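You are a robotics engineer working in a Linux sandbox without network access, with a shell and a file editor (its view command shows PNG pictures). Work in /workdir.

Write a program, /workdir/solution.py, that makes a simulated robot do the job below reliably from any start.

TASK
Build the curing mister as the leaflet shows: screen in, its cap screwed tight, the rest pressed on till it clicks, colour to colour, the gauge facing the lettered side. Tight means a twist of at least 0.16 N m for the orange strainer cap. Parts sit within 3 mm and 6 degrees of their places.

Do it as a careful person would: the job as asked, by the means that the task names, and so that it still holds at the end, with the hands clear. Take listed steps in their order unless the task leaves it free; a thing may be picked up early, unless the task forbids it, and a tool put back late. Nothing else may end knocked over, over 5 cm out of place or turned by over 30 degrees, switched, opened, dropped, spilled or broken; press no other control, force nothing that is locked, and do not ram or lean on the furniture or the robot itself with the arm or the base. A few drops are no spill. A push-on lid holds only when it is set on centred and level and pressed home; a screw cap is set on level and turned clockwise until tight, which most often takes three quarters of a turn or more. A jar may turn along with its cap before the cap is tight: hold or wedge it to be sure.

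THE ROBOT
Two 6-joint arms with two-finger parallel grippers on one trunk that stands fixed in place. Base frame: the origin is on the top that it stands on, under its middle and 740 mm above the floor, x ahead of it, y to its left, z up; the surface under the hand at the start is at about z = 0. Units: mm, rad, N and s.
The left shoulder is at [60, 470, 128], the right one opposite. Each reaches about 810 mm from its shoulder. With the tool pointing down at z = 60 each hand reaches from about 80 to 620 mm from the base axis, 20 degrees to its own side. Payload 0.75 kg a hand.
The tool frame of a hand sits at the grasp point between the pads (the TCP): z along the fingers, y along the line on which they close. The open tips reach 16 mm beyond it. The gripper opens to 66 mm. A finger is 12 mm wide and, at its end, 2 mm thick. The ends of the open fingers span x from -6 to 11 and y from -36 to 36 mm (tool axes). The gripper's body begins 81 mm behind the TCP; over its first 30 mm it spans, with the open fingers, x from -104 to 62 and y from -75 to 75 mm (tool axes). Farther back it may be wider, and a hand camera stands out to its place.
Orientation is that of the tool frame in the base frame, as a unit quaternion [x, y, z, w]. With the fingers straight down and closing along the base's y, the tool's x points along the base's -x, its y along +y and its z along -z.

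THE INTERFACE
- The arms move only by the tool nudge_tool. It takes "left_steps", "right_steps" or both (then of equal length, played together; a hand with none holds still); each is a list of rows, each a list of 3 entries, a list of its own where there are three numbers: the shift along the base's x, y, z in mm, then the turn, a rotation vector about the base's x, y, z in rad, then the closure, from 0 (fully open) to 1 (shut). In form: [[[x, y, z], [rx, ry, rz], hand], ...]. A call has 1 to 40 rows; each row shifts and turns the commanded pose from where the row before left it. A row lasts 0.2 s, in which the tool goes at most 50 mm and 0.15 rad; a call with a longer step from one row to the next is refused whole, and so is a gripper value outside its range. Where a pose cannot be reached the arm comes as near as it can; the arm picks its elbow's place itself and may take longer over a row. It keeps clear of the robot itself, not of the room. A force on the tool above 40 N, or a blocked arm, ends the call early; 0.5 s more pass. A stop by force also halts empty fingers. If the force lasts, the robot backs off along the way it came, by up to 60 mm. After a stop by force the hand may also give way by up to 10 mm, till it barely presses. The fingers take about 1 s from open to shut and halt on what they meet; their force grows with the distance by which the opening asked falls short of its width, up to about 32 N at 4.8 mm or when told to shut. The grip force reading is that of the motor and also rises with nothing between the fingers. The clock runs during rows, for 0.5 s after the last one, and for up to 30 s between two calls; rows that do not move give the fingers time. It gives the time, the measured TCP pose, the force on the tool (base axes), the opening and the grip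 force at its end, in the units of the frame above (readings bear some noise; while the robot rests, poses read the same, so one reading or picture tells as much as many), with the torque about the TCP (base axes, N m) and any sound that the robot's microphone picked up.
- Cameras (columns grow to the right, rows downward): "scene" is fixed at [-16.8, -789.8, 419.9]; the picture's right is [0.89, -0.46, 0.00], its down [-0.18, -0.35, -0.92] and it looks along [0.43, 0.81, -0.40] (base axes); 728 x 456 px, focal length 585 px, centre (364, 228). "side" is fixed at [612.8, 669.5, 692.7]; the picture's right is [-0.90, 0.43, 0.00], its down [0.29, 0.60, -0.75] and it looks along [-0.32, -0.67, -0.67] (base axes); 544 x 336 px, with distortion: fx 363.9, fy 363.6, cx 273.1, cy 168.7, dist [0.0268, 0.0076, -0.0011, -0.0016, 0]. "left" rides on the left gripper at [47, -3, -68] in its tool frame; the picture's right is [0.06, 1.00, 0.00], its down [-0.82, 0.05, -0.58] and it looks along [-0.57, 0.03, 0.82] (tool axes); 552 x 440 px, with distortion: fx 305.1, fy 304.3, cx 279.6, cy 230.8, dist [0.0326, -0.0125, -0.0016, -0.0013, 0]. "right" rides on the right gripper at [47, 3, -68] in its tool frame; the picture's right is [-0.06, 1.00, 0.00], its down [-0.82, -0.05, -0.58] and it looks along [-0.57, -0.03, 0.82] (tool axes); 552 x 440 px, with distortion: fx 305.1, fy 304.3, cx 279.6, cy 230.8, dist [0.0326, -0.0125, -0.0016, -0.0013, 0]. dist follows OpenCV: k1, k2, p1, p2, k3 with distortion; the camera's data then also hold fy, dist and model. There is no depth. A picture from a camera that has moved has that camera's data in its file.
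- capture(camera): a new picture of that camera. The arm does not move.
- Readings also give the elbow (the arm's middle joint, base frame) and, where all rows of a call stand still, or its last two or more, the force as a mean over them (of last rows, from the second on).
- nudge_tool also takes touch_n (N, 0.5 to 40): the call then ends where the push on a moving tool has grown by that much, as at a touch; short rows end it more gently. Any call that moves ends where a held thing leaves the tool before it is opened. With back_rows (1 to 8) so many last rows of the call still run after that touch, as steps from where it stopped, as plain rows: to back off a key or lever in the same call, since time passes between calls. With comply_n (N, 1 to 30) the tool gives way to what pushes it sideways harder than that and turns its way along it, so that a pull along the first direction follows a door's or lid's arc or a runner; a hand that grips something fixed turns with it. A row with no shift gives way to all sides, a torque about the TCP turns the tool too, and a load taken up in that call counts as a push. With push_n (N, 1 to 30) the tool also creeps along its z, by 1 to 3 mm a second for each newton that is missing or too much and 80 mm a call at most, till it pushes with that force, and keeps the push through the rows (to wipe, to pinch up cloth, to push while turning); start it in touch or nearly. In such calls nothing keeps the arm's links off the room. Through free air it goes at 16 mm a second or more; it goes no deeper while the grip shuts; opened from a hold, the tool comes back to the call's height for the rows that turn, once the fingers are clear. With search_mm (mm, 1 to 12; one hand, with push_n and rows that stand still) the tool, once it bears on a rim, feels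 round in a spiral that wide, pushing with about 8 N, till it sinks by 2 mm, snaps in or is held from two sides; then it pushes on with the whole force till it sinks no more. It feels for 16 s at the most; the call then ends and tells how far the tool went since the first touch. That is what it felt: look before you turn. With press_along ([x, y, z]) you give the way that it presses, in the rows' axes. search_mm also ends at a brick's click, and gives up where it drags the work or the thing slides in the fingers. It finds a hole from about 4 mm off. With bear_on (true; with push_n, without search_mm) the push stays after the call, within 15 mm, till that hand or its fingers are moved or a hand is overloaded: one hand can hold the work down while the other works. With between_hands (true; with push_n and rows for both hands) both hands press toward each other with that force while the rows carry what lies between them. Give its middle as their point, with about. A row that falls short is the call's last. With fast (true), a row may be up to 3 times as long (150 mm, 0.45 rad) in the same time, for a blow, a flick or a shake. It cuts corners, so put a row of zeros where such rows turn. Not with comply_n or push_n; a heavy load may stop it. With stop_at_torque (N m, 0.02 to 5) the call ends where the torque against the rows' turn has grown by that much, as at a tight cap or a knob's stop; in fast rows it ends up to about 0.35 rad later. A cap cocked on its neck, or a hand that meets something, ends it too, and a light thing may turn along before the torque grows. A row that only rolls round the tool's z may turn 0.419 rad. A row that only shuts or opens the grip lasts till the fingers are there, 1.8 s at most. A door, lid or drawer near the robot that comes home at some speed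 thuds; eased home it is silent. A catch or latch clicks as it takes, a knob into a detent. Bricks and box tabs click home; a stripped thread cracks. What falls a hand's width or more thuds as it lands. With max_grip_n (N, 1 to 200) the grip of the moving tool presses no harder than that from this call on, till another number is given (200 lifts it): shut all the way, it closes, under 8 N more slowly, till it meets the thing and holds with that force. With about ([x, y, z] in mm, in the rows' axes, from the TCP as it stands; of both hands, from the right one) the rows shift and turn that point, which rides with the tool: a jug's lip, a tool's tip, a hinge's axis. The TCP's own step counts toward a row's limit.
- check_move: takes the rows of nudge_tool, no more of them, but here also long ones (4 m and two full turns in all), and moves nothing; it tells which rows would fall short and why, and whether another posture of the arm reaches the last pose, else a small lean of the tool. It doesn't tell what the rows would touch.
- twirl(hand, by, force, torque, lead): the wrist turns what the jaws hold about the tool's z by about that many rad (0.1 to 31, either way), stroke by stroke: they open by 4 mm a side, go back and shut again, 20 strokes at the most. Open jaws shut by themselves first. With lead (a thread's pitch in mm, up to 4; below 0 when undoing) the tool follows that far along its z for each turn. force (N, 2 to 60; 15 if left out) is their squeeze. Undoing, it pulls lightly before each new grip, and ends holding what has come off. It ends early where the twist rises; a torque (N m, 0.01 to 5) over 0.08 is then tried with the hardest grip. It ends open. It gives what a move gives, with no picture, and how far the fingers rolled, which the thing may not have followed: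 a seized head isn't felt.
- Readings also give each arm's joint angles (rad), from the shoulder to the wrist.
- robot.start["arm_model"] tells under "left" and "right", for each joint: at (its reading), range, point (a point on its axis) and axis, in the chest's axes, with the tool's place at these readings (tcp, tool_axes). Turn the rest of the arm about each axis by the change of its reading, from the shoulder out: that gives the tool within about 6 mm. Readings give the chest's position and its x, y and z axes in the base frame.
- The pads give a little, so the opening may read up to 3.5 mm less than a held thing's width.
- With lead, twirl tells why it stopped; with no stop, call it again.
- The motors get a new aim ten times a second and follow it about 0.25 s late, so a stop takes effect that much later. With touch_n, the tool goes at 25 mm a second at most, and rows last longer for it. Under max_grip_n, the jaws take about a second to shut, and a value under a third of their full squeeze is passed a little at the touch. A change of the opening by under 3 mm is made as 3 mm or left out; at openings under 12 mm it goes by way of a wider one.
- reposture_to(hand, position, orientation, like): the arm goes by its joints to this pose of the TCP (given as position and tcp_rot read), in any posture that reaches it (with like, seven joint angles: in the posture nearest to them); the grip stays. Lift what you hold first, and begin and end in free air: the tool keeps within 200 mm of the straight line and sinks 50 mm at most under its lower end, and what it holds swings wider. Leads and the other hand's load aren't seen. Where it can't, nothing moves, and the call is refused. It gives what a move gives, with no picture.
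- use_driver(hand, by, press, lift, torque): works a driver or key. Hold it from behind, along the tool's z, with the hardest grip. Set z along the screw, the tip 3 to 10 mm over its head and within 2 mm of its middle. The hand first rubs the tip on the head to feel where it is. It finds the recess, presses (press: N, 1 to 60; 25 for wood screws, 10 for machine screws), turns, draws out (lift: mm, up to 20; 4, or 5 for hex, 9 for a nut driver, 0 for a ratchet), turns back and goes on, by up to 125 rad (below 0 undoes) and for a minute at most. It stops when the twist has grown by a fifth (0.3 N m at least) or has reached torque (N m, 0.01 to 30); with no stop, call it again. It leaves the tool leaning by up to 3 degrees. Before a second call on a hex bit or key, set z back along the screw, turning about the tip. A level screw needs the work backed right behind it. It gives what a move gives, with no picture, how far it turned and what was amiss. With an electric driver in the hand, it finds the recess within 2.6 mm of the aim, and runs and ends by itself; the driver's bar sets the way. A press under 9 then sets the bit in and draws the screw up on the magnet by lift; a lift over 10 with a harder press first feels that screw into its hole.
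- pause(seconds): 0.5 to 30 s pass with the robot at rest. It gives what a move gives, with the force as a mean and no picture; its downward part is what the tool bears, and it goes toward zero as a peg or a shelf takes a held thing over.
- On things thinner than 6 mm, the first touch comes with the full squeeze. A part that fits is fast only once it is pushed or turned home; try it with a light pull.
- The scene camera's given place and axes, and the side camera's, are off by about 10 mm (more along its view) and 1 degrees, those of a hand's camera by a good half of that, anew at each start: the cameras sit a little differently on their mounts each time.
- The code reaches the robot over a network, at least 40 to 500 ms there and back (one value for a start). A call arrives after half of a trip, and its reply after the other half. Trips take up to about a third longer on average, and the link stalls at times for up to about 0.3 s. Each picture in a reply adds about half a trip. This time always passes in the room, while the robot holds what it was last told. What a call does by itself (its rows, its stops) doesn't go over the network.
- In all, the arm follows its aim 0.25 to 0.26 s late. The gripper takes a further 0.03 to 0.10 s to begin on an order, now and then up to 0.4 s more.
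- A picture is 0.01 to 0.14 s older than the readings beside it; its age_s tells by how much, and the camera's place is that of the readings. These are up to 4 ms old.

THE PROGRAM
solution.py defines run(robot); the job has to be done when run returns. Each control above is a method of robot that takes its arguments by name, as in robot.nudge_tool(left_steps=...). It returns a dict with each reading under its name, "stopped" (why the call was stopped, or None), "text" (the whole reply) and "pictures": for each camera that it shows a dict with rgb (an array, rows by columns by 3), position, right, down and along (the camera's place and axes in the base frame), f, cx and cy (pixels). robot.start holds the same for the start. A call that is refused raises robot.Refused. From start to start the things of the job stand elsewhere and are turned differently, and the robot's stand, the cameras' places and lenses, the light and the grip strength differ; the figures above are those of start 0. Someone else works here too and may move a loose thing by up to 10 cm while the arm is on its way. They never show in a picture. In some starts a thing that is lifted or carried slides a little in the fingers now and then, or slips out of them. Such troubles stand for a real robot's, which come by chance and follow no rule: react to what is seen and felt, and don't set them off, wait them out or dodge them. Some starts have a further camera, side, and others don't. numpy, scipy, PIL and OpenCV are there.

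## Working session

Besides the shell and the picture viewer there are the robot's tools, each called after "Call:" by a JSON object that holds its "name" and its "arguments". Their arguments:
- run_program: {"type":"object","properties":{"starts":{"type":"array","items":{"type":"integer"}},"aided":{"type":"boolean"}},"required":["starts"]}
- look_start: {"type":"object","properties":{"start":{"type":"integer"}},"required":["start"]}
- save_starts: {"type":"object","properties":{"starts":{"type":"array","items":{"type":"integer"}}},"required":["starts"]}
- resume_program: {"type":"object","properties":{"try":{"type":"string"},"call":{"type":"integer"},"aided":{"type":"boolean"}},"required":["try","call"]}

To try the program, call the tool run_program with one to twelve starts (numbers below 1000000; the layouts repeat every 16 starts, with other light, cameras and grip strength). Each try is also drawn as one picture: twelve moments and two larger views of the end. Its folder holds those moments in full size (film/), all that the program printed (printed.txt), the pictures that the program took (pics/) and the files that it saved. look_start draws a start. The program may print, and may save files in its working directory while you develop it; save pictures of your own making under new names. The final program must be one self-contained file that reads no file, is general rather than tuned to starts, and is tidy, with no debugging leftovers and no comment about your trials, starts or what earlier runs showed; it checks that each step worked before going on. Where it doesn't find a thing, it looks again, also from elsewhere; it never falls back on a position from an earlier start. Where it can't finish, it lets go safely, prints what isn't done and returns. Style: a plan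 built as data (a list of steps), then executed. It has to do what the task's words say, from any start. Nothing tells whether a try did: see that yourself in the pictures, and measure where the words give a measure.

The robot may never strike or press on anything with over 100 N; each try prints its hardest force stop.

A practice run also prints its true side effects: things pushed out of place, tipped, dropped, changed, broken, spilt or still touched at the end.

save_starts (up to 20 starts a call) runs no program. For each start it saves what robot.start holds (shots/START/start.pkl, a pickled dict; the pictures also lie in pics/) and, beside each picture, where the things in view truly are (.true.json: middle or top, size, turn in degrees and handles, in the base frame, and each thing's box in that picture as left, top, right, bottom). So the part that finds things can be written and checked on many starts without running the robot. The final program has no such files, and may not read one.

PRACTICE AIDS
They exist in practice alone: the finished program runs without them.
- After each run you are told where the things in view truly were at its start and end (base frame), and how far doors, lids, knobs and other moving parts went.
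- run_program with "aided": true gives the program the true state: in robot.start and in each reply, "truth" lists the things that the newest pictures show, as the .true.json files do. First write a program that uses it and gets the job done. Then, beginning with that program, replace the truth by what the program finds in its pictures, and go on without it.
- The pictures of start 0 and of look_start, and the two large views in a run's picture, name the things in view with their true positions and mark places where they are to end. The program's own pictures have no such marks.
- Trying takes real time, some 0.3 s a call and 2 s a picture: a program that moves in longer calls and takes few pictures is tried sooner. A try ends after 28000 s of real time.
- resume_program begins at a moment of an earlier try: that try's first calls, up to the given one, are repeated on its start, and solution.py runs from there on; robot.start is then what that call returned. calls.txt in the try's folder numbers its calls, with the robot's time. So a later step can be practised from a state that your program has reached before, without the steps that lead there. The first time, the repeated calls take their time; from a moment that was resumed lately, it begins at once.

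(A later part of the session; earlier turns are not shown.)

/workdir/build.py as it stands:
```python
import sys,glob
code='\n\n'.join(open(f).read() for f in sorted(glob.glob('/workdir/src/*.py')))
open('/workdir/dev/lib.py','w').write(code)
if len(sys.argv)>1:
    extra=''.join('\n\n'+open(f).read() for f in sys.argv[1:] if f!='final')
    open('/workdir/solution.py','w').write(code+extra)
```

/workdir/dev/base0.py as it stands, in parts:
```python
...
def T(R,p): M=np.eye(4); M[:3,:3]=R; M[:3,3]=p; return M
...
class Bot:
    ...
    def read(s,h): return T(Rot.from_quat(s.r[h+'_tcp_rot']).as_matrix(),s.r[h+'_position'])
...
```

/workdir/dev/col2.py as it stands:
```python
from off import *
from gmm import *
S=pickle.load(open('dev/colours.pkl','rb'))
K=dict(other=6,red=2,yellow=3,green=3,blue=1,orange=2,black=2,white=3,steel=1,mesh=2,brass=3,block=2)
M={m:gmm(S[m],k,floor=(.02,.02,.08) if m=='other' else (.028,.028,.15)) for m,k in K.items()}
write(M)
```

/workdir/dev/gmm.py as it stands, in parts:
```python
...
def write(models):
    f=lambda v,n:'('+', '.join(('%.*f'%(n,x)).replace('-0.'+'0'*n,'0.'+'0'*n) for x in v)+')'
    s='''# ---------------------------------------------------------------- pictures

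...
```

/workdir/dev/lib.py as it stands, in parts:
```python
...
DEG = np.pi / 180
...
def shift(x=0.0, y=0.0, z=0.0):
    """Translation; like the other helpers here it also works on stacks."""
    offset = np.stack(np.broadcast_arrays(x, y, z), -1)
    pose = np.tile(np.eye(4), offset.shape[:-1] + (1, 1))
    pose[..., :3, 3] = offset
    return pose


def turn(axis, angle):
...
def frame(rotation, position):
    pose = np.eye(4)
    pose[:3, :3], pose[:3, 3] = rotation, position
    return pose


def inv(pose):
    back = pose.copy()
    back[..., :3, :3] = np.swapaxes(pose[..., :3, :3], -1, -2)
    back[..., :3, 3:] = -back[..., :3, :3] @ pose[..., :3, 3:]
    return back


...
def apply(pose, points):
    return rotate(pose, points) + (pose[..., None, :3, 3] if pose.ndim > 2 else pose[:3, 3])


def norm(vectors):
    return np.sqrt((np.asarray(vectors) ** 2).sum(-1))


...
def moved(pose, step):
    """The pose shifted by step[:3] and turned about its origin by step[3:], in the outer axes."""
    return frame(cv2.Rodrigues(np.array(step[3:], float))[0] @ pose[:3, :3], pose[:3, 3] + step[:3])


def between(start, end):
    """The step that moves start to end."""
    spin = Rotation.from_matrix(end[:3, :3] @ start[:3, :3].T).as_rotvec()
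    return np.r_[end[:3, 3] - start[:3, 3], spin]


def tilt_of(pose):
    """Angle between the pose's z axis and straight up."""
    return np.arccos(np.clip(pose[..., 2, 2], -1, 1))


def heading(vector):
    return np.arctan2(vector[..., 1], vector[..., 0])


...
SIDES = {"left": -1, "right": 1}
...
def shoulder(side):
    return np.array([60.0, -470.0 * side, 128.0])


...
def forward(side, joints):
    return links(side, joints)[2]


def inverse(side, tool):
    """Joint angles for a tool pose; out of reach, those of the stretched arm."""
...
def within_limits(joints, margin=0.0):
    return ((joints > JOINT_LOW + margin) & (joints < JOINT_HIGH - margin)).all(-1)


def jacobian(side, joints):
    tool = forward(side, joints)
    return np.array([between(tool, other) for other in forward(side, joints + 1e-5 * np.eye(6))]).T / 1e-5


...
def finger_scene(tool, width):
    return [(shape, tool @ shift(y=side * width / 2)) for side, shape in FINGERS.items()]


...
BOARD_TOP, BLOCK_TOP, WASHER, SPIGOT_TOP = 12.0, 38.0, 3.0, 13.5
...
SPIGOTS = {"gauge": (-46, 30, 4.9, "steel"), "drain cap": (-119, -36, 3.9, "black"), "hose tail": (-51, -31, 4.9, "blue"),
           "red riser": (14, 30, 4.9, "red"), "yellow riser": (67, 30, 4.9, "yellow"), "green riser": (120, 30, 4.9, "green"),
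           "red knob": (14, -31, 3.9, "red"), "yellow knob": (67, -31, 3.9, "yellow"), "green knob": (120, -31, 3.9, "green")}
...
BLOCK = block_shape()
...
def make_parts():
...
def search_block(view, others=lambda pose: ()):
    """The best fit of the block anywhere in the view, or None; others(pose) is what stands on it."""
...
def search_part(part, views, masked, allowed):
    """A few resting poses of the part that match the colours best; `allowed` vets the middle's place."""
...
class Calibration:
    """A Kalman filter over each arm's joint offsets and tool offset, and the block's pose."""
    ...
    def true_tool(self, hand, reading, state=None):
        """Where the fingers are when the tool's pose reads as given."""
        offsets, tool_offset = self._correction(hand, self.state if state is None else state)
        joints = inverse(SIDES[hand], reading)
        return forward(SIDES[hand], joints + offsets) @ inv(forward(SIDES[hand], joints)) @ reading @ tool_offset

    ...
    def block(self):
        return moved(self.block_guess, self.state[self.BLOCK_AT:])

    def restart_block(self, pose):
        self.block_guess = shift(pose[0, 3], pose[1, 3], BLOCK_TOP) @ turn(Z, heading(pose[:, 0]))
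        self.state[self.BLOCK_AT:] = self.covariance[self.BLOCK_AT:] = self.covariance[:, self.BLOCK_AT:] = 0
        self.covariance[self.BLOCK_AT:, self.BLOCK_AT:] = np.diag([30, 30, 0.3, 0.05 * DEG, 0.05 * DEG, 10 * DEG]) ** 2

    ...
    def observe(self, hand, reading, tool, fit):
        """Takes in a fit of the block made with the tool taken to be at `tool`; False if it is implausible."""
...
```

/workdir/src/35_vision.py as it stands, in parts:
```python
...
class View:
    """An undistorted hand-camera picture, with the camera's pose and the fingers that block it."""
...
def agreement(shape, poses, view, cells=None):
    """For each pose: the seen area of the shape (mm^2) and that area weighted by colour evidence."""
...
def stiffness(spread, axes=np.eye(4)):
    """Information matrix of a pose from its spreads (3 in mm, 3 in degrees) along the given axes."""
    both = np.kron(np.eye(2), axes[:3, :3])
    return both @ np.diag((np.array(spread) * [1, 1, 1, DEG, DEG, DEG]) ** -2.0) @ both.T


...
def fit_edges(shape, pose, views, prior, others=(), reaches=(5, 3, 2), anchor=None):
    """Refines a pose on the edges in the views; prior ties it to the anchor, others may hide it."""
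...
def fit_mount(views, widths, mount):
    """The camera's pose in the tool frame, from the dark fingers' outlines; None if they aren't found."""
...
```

View /workdir/view/m.png

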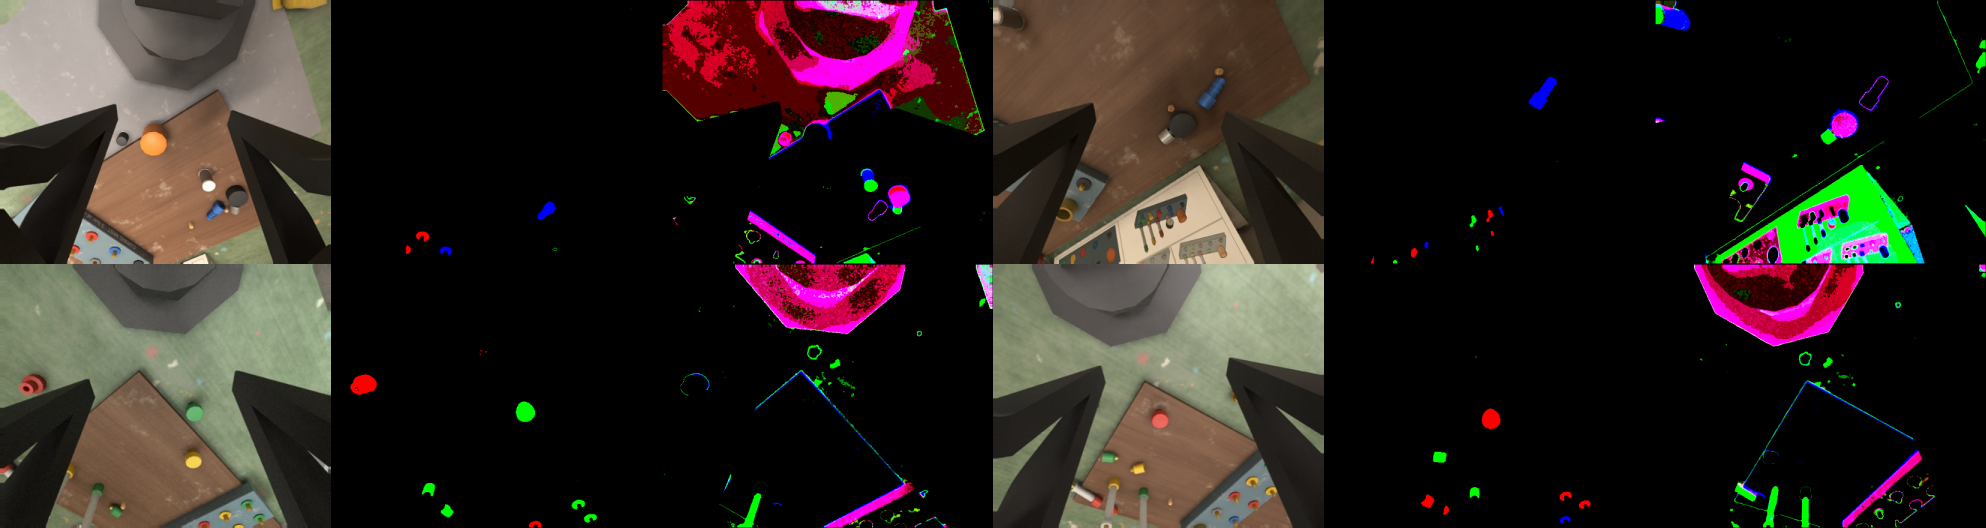

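```bash
cd /workdir && python3 - <<'EOF'
s=open('/workdir/dev/col2.py').read()
s=s.replace("write(M)","""g=lambda w,mu,L:(w,np.array(mu),np.array(L))
M['other']=[g(.5,(.27,-.22,-.01),(.031,-.015,.03,-.017,.003,.12)),g(.25,(-.05,-.22,.03),(.029,.007,.034,.002,.01,.13)),g(.24,(.04,-.03,.02),(.03,-.005,.03,0,0,.15)),g(.01,(.10,-.19,.07),(.051,-.009,.067,-.059,.255,.254))]
write(M)""")
open('/workdir/dev/col2.py','w').write(s)
EOF
python3 dev/col2.py
cat > src/50_arm.py <<'EOF'
# ---------------------------------------------------------------- one arm

OPEN_WIDTH = 66.0


class Arm:
    """Moves one arm by its joints, making up for their friction, and takes its camera's pictures."""

    def __init__(self, robot, hand, calibration):
        self.robot, self.hand, self.side, self.calibration = robot, hand, SIDES[hand], calibration
        self.reply, self.sounds = robot.start, ""
        self.aim = self.joints
        self.friction = np.array([0.18, 1.0, 0.33, 0.12, 0.15, 0.15]) * DEG
        self.slack, self.bias = np.zeros(6), np.zeros(6)
        self.closure = 1 - self.width / OPEN_WIDTH
        self.mount = self.given_mount = inv(self.reading) @ View(robot.start["pictures"][hand]).reported

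    @property
    def reading(self):
        return frame(Rotation.from_quat(self.reply[self.hand + "_tcp_rot"]).as_matrix(), self.reply[self.hand + "_position"])

    @property
    def joints(self):
        return inverse(self.side, self.reading)

    @property
    def tool(self):
        return self.calibration.true_tool(self.hand, self.reading)

    @property
    def width(self):
        return self.reply[self.hand + "_width"]

    def joints_for(self, tool):
        return self.calibration.joints_for(self.hand, tool)

    def send(self, aims, **options):
        """Plays joint aims as rows, split where they are too long; False if the motion was cut short."""
        rows, pose = [], forward(self.side, self.aim)
        for aim in aims:
            step = between(pose, forward(self.side, aim))
            count = int(max(norm(step[:3]) / 40, norm(step[3:]) / 0.12, abs(aim - self.aim).max() / 0.14)) + 1
            for target in forward(self.side, np.linspace(self.aim, aim, count + 1)[1:]):
                step, pose = between(pose, target), target
                rows.append([step[:3].tolist(), step[3:].tolist(), float(np.clip(self.closure, 0, 1))])
            self.aim = aim
        for first in range(0, len(rows), 40):
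            self.reply = self.robot.nudge_tool(**{self.hand + "_steps": rows[first:first + 40]}, **options)
            self.sounds += self.reply.get("sound") or ""
            if self.reply["stopped"]:
                self.forget_aim()
                return False
        return True

    def forget_aim(self):
        """After a call that moved the commanded pose by itself."""
        self.aim, self.slack, self.bias = self.joints, np.zeros(6), np.zeros(6)

    def follow(self, path, **options):
        """Goes through the joint readings given, leading each joint by its friction."""
        start, before, aims, slack = self.joints, self.slack, [], self.slack
        for here, there in zip([start, *path], path):
            slack = np.where(abs(there - here) > 0.03 * DEG, np.sign(there - here) * self.friction, slack)
            aims += [here + self.bias + slack] * bool(abs(slack - before).max() > 0 and abs(there - here).max() > 0.01)
            aims.append(there + self.bias + slack)
            before = slack
        done = self.send(aims + aims[-1:], **options)
        if done:
            lag = self.aim - self.joints
            slid = (abs(self.joints - start) > 0.12 * DEG) & ((len(path) > 1) | ((self.joints - start) * slack > 0))
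            self.slack = np.where(slid, slack, np.clip(lag - self.bias, -self.friction, self.friction))
            self.bias = lag - self.slack
        return done

    def straight(self, target, step=8.0, **options):
        start = self.tool
        way = between(start, target)
        count = int(max(norm(way[:3]) / step, norm(way[3:]) / 0.08)) + 1
        return self.follow([self.joints_for(moved(start, way * share)) for share in np.arange(1, count + 1) / count], **options)

    def set_width(self, width, **options):
        self.closure = 1 - width / OPEN_WIDTH
        self.send([self.aim] * 2, **options)

    def look(self):
        view = View(self.robot.capture(camera=self.hand)["pictures"][self.hand])
        view.hand, view.reading = self.hand, view.reported @ inv(self.given_mount)
        view.blockers = finger_scene(inv(self.mount), self.width)
        self.place_view(view)
        return view

    def place_view(self, view):
        view.tool = self.calibration.true_tool(self.hand, view.reading)
        view.camera = view.tool @ self.mount
EOF
cat > dev/dbg.py <<'EOF'
import pickle,time
np.set_printoptions(linewidth=200,suppress=True,precision=2)
LOG=[]
class Spy:
    def __init__(s,robot): s.r=robot; s.start=robot.start; s.Refused=robot.Refused; s.last=robot.start; s.tag=''; s.truth={}; s.n=0; s.note(robot.start)
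    def note(s,r):
        for t in r.get('truth') or []: s.truth[t['name']]=t
    def __getattr__(s,n):
        def f(**k):
            r=getattr(s.r,n)(**k); s.n+=1; s.note(r)
            if n=='capture': LOG.append(dict(cam=k['camera'],tag=s.tag,n=s.n,pic=r['pictures'][k['camera']],r={a:b for a,b in s.last.items() if a not in('pictures','arm_model','truth')},truth=r.get('truth')))
            elif n!='check_move': s.last=r
            return r
        return f
def save(): pickle.dump(LOG,open('log.pkl','wb'))
def D6(d): return np.r_[d[:3],d[3:]/DEG]
def aimed(target,yaw,lean,roll=0):
    return shift(*target)@turn(Z,yaw*DEG)@turn(Y,np.pi-lean*DEG)@turn(Z,roll*DEG)
def jgo(a,M):
    q=a.joints_for(M); assert within_limits(q),(a.hand,M[:3,3],q); return a.follow([q])
def bearing(a,p): return heading(np.array(p)-shoulder(a.side))/DEG
def camlook(a,t,dist,off,dyaw=0):
    for k in range(8):
        M=aimed((0,0,0),bearing(a,t)+dyaw,off-35+5*k); C=M@a.mount; M[:3,3]=np.array(t)-C[:3,2]*dist-C[:3,3]
        if within_limits(a.joints_for(M),.03): break
    jgo(a,M); return a.look()
def setup(robot,hands):
    cal=Calibration(); arms={h:Arm(robot,h,cal) for h in SIDES}
    for h,a in arms.items():
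        a.mount=fit_mount([View(robot.start['pictures'][h])],[a.width],a.given_mount); jgo(a,aimed((250,-330*a.side,280),0,0))
    first=True
    for h in hands:
        a=arms[h]
        for k,(d,off,dy) in enumerate(((300,35,0),(220,45,40),(220,45,-40),(200,30,0))):
            v=camlook(a,(360,30,38) if first else cal.block[:3,3],d,off,dy); f=search_block(v)
            if first: cal.restart_block(f.pose); first=False
            print('cal',h,round(f.support,2),cal.observe(h,v.reading,v.tool,f),round(cal.surprise,1))
        jgo(a,aimed((250,-330*a.side,280),0,0))
    return cal,arms
def settle(a,M,tol=.8,n=6,verbose=True):
    out=[]
    for i in range(n):
        e=between(a.tool,M); out.append(e[:3].round(1).tolist())
        if norm(e[:2])<tol and abs(e[2])<2*tol and norm(e[3:])<1*DEG: break
        a.follow([a.joints_for(M)])
    if verbose: print('  settle',out,D6(between(a.tool,M)))
def state(a,msg=''):
    r=a.reply; print(msg,'t',r['time'],'tool',a.tool[:3,3],'F',r[a.hand+'_contact_force'],'T',r[a.hand+'_torque'],'w',a.width,'g',r[a.hand+'_grip_force'],'stop',r['stopped'],{k:v for k,v in r.items() if not k.startswith(('left','right','chest')) and k not in('stopped','time','text','pictures','truth')})
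def findpart(a,p,t,views):
    c=np.array(t['centre']); best=search_part(p,views,[v.cells for v in views],lambda m:norm(m-c)<25)
    fs=[fit_edges(p.shape,P,views,stiffness((4,4,2,3,3,15))) for P in best]
    f=max(fs,key=lambda f:f.support*sum(agreement(p.shape,f.pose,v)[1] for v in views)); print('found',p.name,apply(f.pose,np.array([[0,0,p.length/2]])),c,'tilt',tilt_of(f.pose)/DEG,f.support); return f.pose
def inhand(a,p,G,msg=''):
    v=a.look(); f=fit_edges(p.shape,v.tool@G,[v],stiffness((4,1,4,3,10,10),v.tool),reaches=(14,9,5,3,2)); G2=inv(v.tool)@f.pose
    print('  inhand',msg,'sup %.2f n %d'%(f.support,f.count),'change',D6(between(G,G2))); return G2,v
EOF
cat > dev/exp5.py <<'EOF'
def run(robot):
    robot=Spy(robot)
    try: body(robot)
    finally: save()
def body(robot):
    parts=make_parts(); cal,arms=setup(robot,['right']); a=arms['right']
    mode=int(round(robot.start['left_position'][0]*10+robot.start['right_joint angles'][1]*1000))
    for name,tn,h,lean,how in (('green knob','green tap knob',21,20,'search'),('yellow knob','yellow tap knob',21,20,'plain'),('red knob','red tap knob',21,20,'joint')):
        p=parts[name]; t=robot.truth[tn]; c=np.array(t['centre']); robot.tag=name; print('=====',name,how)
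        a.set_width(66)
        vs=[camlook(a,c,190,40,0),camlook(a,c,170,40,50)]; P=findpart(a,p,t,vs)
        g=apply(P,np.array([[0,0,h]]))[0]; M=aimed(g,bearing(a,g),lean)@shift(-2.5,0,-10)
        a.set_width(48); jgo(a,M@shift(z=-40)); settle(a,M@shift(z=-40),1.5)
        v=a.look(); P2=fit_edges(p.shape,P,[v],stiffness((3,3,1.5,1,1,10))).pose; print('relook',D6(between(P,P2))); M[:3,3]+=(P2-P)[:3,3]; P=P2
        a.straight(M); settle(a,M,1.); a.look(); a.set_width(0); state(a,'gripped'); G=inv(a.tool)@P; G,_=inhand(a,p,G,'grip')
        a.straight(shift(z=70)@a.tool,20); G,_=inhand(a,p,G,'lift'); state(a,'lifted')
        x,y=SPIGOTS[name][:2]
        def goal(z,off=0):
            s=apply(cal.block,np.array([[x,y,z]]))[0]; A=aimed(s,bearing(a,s),lean)@G; ax=A[:3,2]
            A=moved(A,np.r_[0,0,0,np.cross(ax,[0,0,1])]); A[:3,3]=s+[off,0,0]; return A@inv(G)
        jgo(a,goal(60)); settle(a,goal(35),2)
        G,v=inhand(a,p,G,'over'); f=fit_edges(BLOCK,cal.block,[v],stiffness((3,3,3,1,1,1)),[(p.shape,v.tool@G)],(8,5,3,2)); b0=cal.block
        print('block',f.support,f.count,D6(between(cal.block,f.pose)),cal.observe(a.hand,v.reading,v.tool,f),cal.surprise)
        a.straight(goal(17),5); settle(a,goal(16),.6,8); a.look()
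        def rel(msg):
            A=inv(cal.block)@a.tool@G; state(a,msg); print('     rel',A[:3,3]-[x,y,WASHER],'axis',A[:2,2]/DEG)
        rel('before')
        if how=='search':
            a.send([a.aim]*3,push_n=20,search_mm=4,press_along=[0,0,-1]); print(a.reply['text']); rel('searched')
        elif how=='plain':
            for k in range(14):
                a.send([inverse(a.side,shift(z=-4)@forward(a.side,a.aim))]); rel('down%d'%k)
                if 'click' in a.reply['text'] or a.reply['stopped']: print(a.reply['text']); break
        else:
            a.straight(goal(9),2); rel('entered'); base=a.aim.copy()
            for F in (4,8,12,16,20,25,30,35):
                J=jacobian(a.side,a.joints); a.send([base+J.T@np.array([0,0,-F/1000,0,0,0])/np.array([60,200,150,20,37,20])]*2); rel('F%d'%F)
                if 'click' in a.reply['text'] or a.reply['stopped']: print(a.reply['text']); break
        G,_=inhand(a,p,G,'pressed'); rel('after')
        a.send([inverse(a.side,a.reading)]*2) if how!='search' else None
        a.forget_aim(); rel('relaxed'); a.set_width(45); a.look(); a.straight(a.tool@shift(z=-50),15); v=a.look()
        f=fit_edges(BLOCK,cal.block,[v],stiffness((3,3,3,1,1,1)),[(p.shape,cal.block@shift(x,y,WASHER))],(8,5,3,2)); print('block',f.support,D6(between(cal.block,f.pose)))
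        g=fit_edges(p.shape,f.pose@shift(x,y,WASHER+2),[v],stiffness((.3,.3,5,1,1,1)),[(BLOCK,f.pose)],(12,8,5,3,2)); print('seat',g.support,(inv(f.pose)@g.pose)[:3,3]-[x,y,WASHER])
        a.straight(shift(z=60)@a.tool,20)
        jgo(a,aimed((250,-330*a.side,200),0,0))
EOF
python3 build.py dev/dbg.py dev/exp5.py
```

```text
(no output)
```

Call:
{"name": "run_program", "arguments": {"starts": [13,10], "aided": true}}

```text
start 13: the program ran to its end; ended at 235 s after 149 calls; force stops 1, the hardest at 41 N; side effects: none; picture: runs/009_start13/film.png
truly, at the start (base frame, mm): mister block middle [360.0, 7.0, 36.0], turned -22.0 degrees; strainer screen middle [356.0, 431.0, 33.0], turned 161.0 degrees; red riser middle [531.0, -247.0, 16.0], turned 83.0 degrees; red nozzle middle [326.0, -336.0, 21.0], turned -48.0 degrees; red tap knob middle [164.0, -260.0, 14.0], turned 25.0 degrees; yellow riser middle [413.0, -315.0, 64.0], turned -90.0 degrees; yellow nozzle middle [497.0, -355.0, 21.0], turned -103.0 degrees; yellow tap knob middle [229.0, -167.0, 26.0], turned 44.0 degrees; green riser middle [413.0, -245.0, 76.0], turned -90.0 degrees; green nozzle middle [335.0, -297.0, 21.0], turned -121.0 degrees; green tap knob middle [257.0, -318.0, 26.0], turned 69.0 degrees; pressure gauge middle [434.0, 342.0, 22.0], turned -179.0 degrees; blue hose tail middle [496.0, 339.0, 22.0], turned -133.0 degrees; black drain cap middle [284.0, 359.0, 22.0], turned 127.0 degrees; orange strainer cap middle [208.0, 315.0, 33.0], turned -119.0 degrees; mister ware board middle [353.0, 50.0, 12.0], turned -90.0 degrees
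truly, at the end (base frame, mm): mister block middle [363.0, 6.0, 36.0], turned -23.0 degrees; strainer screen middle [356.0, 431.0, 33.0], turned 161.0 degrees; red riser middle [531.0, -247.0, 16.0], turned 83.0 degrees; red nozzle middle [326.0, -336.0, 21.0], turned -48.0 degrees; red tap knob middle [293.0, -68.0, 26.0], turned -86.0 degrees; yellow riser middle [413.0, -315.0, 64.0], turned -90.0 degrees; yellow nozzle middle [498.0, -355.0, 21.0], turned -103.0 degrees; yellow tap knob middle [427.0, -34.0, 51.0], turned -62.0 degrees; green riser middle [413.0, -245.0, 76.0], turned -90.0 degrees; green nozzle middle [335.0, -297.0, 21.0], turned -121.0 degrees; green tap knob middle [463.0, -69.0, 55.0], turned 78.0 degrees; pressure gauge middle [434.0, 342.0, 22.0], turned -179.0 degrees; blue hose tail middle [496.0, 339.0, 22.0], turned -133.0 degrees; black drain cap middle [284.0, 359.0, 22.0], turned 127.0 degrees; orange strainer cap middle [208.0, 315.0, 33.0], turned -119.0 degrees; mister ware board middle [353.0, 50.0, 12.0], turned -90.0 degrees
1.8, 33.7] T [-0.22, -0.12, 0.05] w 25.3 g 33.3 stop None {}
     rel [ -5.48 -13.49 -12.43] axis [0.42 3.41]
F35 t 222.5 tool [360.83 -43.9   56.9 ] F [3.5, 5.9, 3.2] T [-0.26, 0.11, -0.04] w 25.3 g 33.2 stop stopped in row 2 (right hand): the force on the tool passed its limit at 41 N (the readings are from after the stop); the commanded pose is now the measured one {'stops so far': '1, the hardest at 41 N', 'stopped in row 2 (right hand)': 'the force on the tool passed its limit at 41 N (the readings are from after the stop); the commanded pose is now the measured one'}
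     rel [ -5.63 -13.57 -12.53] axis [0.3  3.43]
time: 222.5
left_position: [247.6, 335.8, 292.4]
left_tcp_rot: [0.001, 1.0, -0.011, 0.005]
left_contact_force: [0.6, 0.1, -0.3]
left_torque: [0.03, 0.03, 0.0]
left_width: 66.0
left_grip_force: 0.1
left_joint angles: [0.611, -0.415, 0.0, 1.766, 0.012, 1.77, 0.611]
left_elbow: [5.9, 508.0, 426.9]
right_position: [354.5, -44.3, 54.4]
right_tcp_rot: [-0.47, 0.869, 0.081, 0.129]
right_contact_force: [3.5, 5.9, 3.2]
right_torque: [-0.26, 0.11, -0.04]
right_width: 25.3
right_grip_force: 33.2
right_joint angles: [0.953, 0.456, 0.0, 1.548, 0.044, 0.834, -0.063]
right_elbow: [167.1, -318.9, 370.9]
right joints allow a turn about the tool's z of: [3.142, -2.967]
chest position: [0.1, -0.2, 127.9]
chest axes: [[1.0, 0.0, 0.0001], [0.0, 1.0, 0.0], [-0.0001, 0.0, 1.0]]
stops so far: 1, the hardest at 41 N
stopped in row 2 (right hand): the force on the tool passed its limit at 41 N (the readings are from after the stop); the commanded pose is now the measured one
  inhand pressed sup 0.48 n 82 change [ -4.98  -0.59  -4.61   1.   -24.5   -2.53]
after t 222.5 tool [360.83 -43.9   56.9 ] F [3.5, 5.9, 3.2] T [-0.26, 0.11, -0.04] w 25.3 g 33.2 stop stopped in row 2 (right hand): the force on the tool passed its limit at 41 N (the readings are from after the stop); the commanded pose is now the measured one {'stops so far': '1, the hardest at 41 N', 'stopped in row 2 (right hand)': 'the force on the tool passed its limit at 41 N (the readings are from after the stop); the commanded pose is now the measured one'}
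     rel [ -4.39 -10.53  -6.57] axis [ -5.6  -19.96]
relaxed t 224.2 tool [360.83 -43.9   56.9 ] F [4.1, 5.7, 0.9] T [-0.37, 0.21, 0.03] w 25.3 g 32.9 stop None {'stops so far': '1, the hardest at 41 N'}
     rel [ -4.39 -10.53  -6.57] axis [ -5.6  -19.96]
block 0.7569444444444444 [ 1.46 -1.1   0.15 -0.02  0.01 -0.02]
seat 0.03125 [-0.02  0.01  0.9 ]

start 10: the program ran to its end; ended at 223 s after 154 calls; force stops 1, the hardest at 40 N; side effects: none; picture: runs/009_start10/film.png
truly, at the start (base frame, mm): mister block middle [432.0, 14.0, 36.0], turned -83.0 degrees; strainer screen middle [252.0, 222.0, 33.0], turned 162.0 degrees; red riser middle [397.0, -380.0, 17.0], turned -153.0 degrees; red nozzle middle [480.0, -261.0, 21.0], turned -88.0 degrees; red tap knob middle [240.0, -265.0, 26.0], turned -35.0 degrees; yellow riser middle [413.0, -315.0, 64.0], turned -90.0 degrees; yellow nozzle middle [354.0, -363.0, 21.0], turned -55.0 degrees; yellow tap knob middle [165.0, -120.0, 14.0], turned 87.0 degrees; green riser middle [413.0, -245.0, 76.0], turned -90.0 degrees; green nozzle middle [477.0, -319.0, 21.0], turned -155.0 degrees; green tap knob middle [159.0, -230.0, 14.0], turned -117.0 degrees; pressure gauge middle [374.0, 345.0, 22.0], turned -5.0 degrees; blue hose tail middle [497.0, 296.0, 22.0], turned -37.0 degrees; black drain cap middle [190.0, 300.0, 22.0], turned 65.0 degrees; orange strainer cap middle [269.0, 291.0, 33.0], turned 30.0 degrees; mister ware board middle [353.0, 50.0, 12.0], turned -90.0 degrees
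truly, at the end (base frame, mm): mister block middle [432.0, 14.0, 36.0], turned -83.0 degrees; strainer screen middle [252.0, 222.0, 33.0], turned 162.0 degrees; red riser middle [398.0, -380.0, 17.0], turned -153.0 degrees; red nozzle middle [480.0, -261.0, 21.0], turned -88.0 degrees; red tap knob middle [390.0, -20.0, 51.0], turned -42.0 degrees; yellow riser middle [413.0, -315.0, 64.0], turned -90.0 degrees; yellow nozzle middle [354.0, -363.0, 21.0], turned -55.0 degrees; yellow tap knob middle [421.0, -39.0, 51.0], turned -177.0 degrees; green riser middle [413.0, -245.0, 76.0], turned -90.0 degrees; green nozzle middle [477.0, -319.0, 21.0], turned -155.0 degrees; green tap knob middle [417.0, -110.0, 54.0], turned -139.0 degrees; pressure gauge middle [374.0, 345.0, 22.0], turned -5.0 degrees; blue hose tail middle [497.0, 296.0, 22.0], turned -37.0 degrees; black drain cap middle [190.0, 300.0, 22.0], turned 65.0 degrees; orange strainer cap middle [269.0, 291.0, 33.0], turned 30.0 degrees; mister ware board middle [353.0, 50.0, 12.0], turned -90.0 degrees
9, 25.3] T [0.44, -0.23, -0.06] w 27.3 g 33.1 stop None {}
     rel [ 1.9  -3.8   7.57] axis [-0.55  0.25]
F16 t 211.8 tool [392.15 -15.06  65.26] F [1.3, 3.0, 1.0] T [-0.06, 0.07, -0.01] w 27.3 g 32.5 stop stopped in row 2 (right hand): the force on the tool passed its limit at 40 N (the readings are from after the stop); the commanded pose is now the measured one {'stops so far': '1, the hardest at 40 N', 'stopped in row 2 (right hand)': 'the force on the tool passed its limit at 40 N (the readings are from after the stop); the commanded pose is now the measured one'}
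     rel [ 11.48 -11.77 -10.48] axis [-2.76  2.47]
time: 211.8
left_position: [247.8, 333.1, 290.8]
left_tcp_rot: [-0.001, 1.0, -0.009, 0.009]
left_contact_force: [0.3, -0.3, 0.3]
left_torque: [0.01, 0.0, 0.01]
left_width: 65.9
left_grip_force: 0.1
left_joint angles: [0.627, -0.412, 0.0, 1.77, 0.005, 1.761, 0.63]
left_elbow: [7.1, 509.0, 426.9]
right_position: [393.2, -16.0, 62.1]
right_tcp_rot: [-0.456, 0.875, 0.057, 0.154]
right_contact_force: [1.3, 3.0, 1.0]
right_torque: [-0.06, 0.07, -0.01]
right_width: 27.3
right_grip_force: 32.5
right_joint angles: [0.951, 0.581, 0.0, 1.311, -0.049, 0.923, 0.012]
right_elbow: [184.0, -295.0, 346.0]
right joints allow a turn about the tool's z of: [2.967, -2.967]
chest position: [-0.0, -0.1, 128.1]
chest axes: [[1.0, 0.0, 0.0], [0.0, 1.0, 0.0], [0.0, 0.0, 1.0]]
stops so far: 1, the hardest at 40 N
stopped in row 2 (right hand): the force on the tool passed its limit at 40 N (the readings are from after the stop); the commanded pose is now the measured one
  inhand pressed sup 0.66 n 87 change [ -4.61   0.55  -2.45   0.39 -34.54   0.13]
after t 211.8 tool [392.15 -15.06  65.26] F [1.3, 3.0, 1.0] T [-0.06, 0.07, -0.01] w 27.3 g 32.5 stop stopped in row 2 (right hand): the force on the tool passed its limit at 40 N (the readings are from after the stop); the commanded pose is now the measured one {'stops so far': '1, the hardest at 40 N', 'stopped in row 2 (right hand)': 'the force on the tool passed its limit at 40 N (the readings are from after the stop); the commanded pose is now the measured one'}
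     rel [ 8.54 -9.72 -6.64] axis [ 20.75 -20.79]
relaxed t 213.5 tool [392.05 -15.16  65.26] F [2.0, 2.7, -0.3] T [-0.07, 0.04, 0.0] w 27.3 g 33.3 stop None {'stops so far': '1, the hardest at 40 N'}
     rel [ 8.63 -9.83 -6.64] axis [ 20.75 -20.79]
block 0.8270142180094787 [ 0.06  0.3  -0.03 -0.06  0.08 -0.  ]
seat 0.02702702702702703 [-0.   -0.01 -0.62]
```

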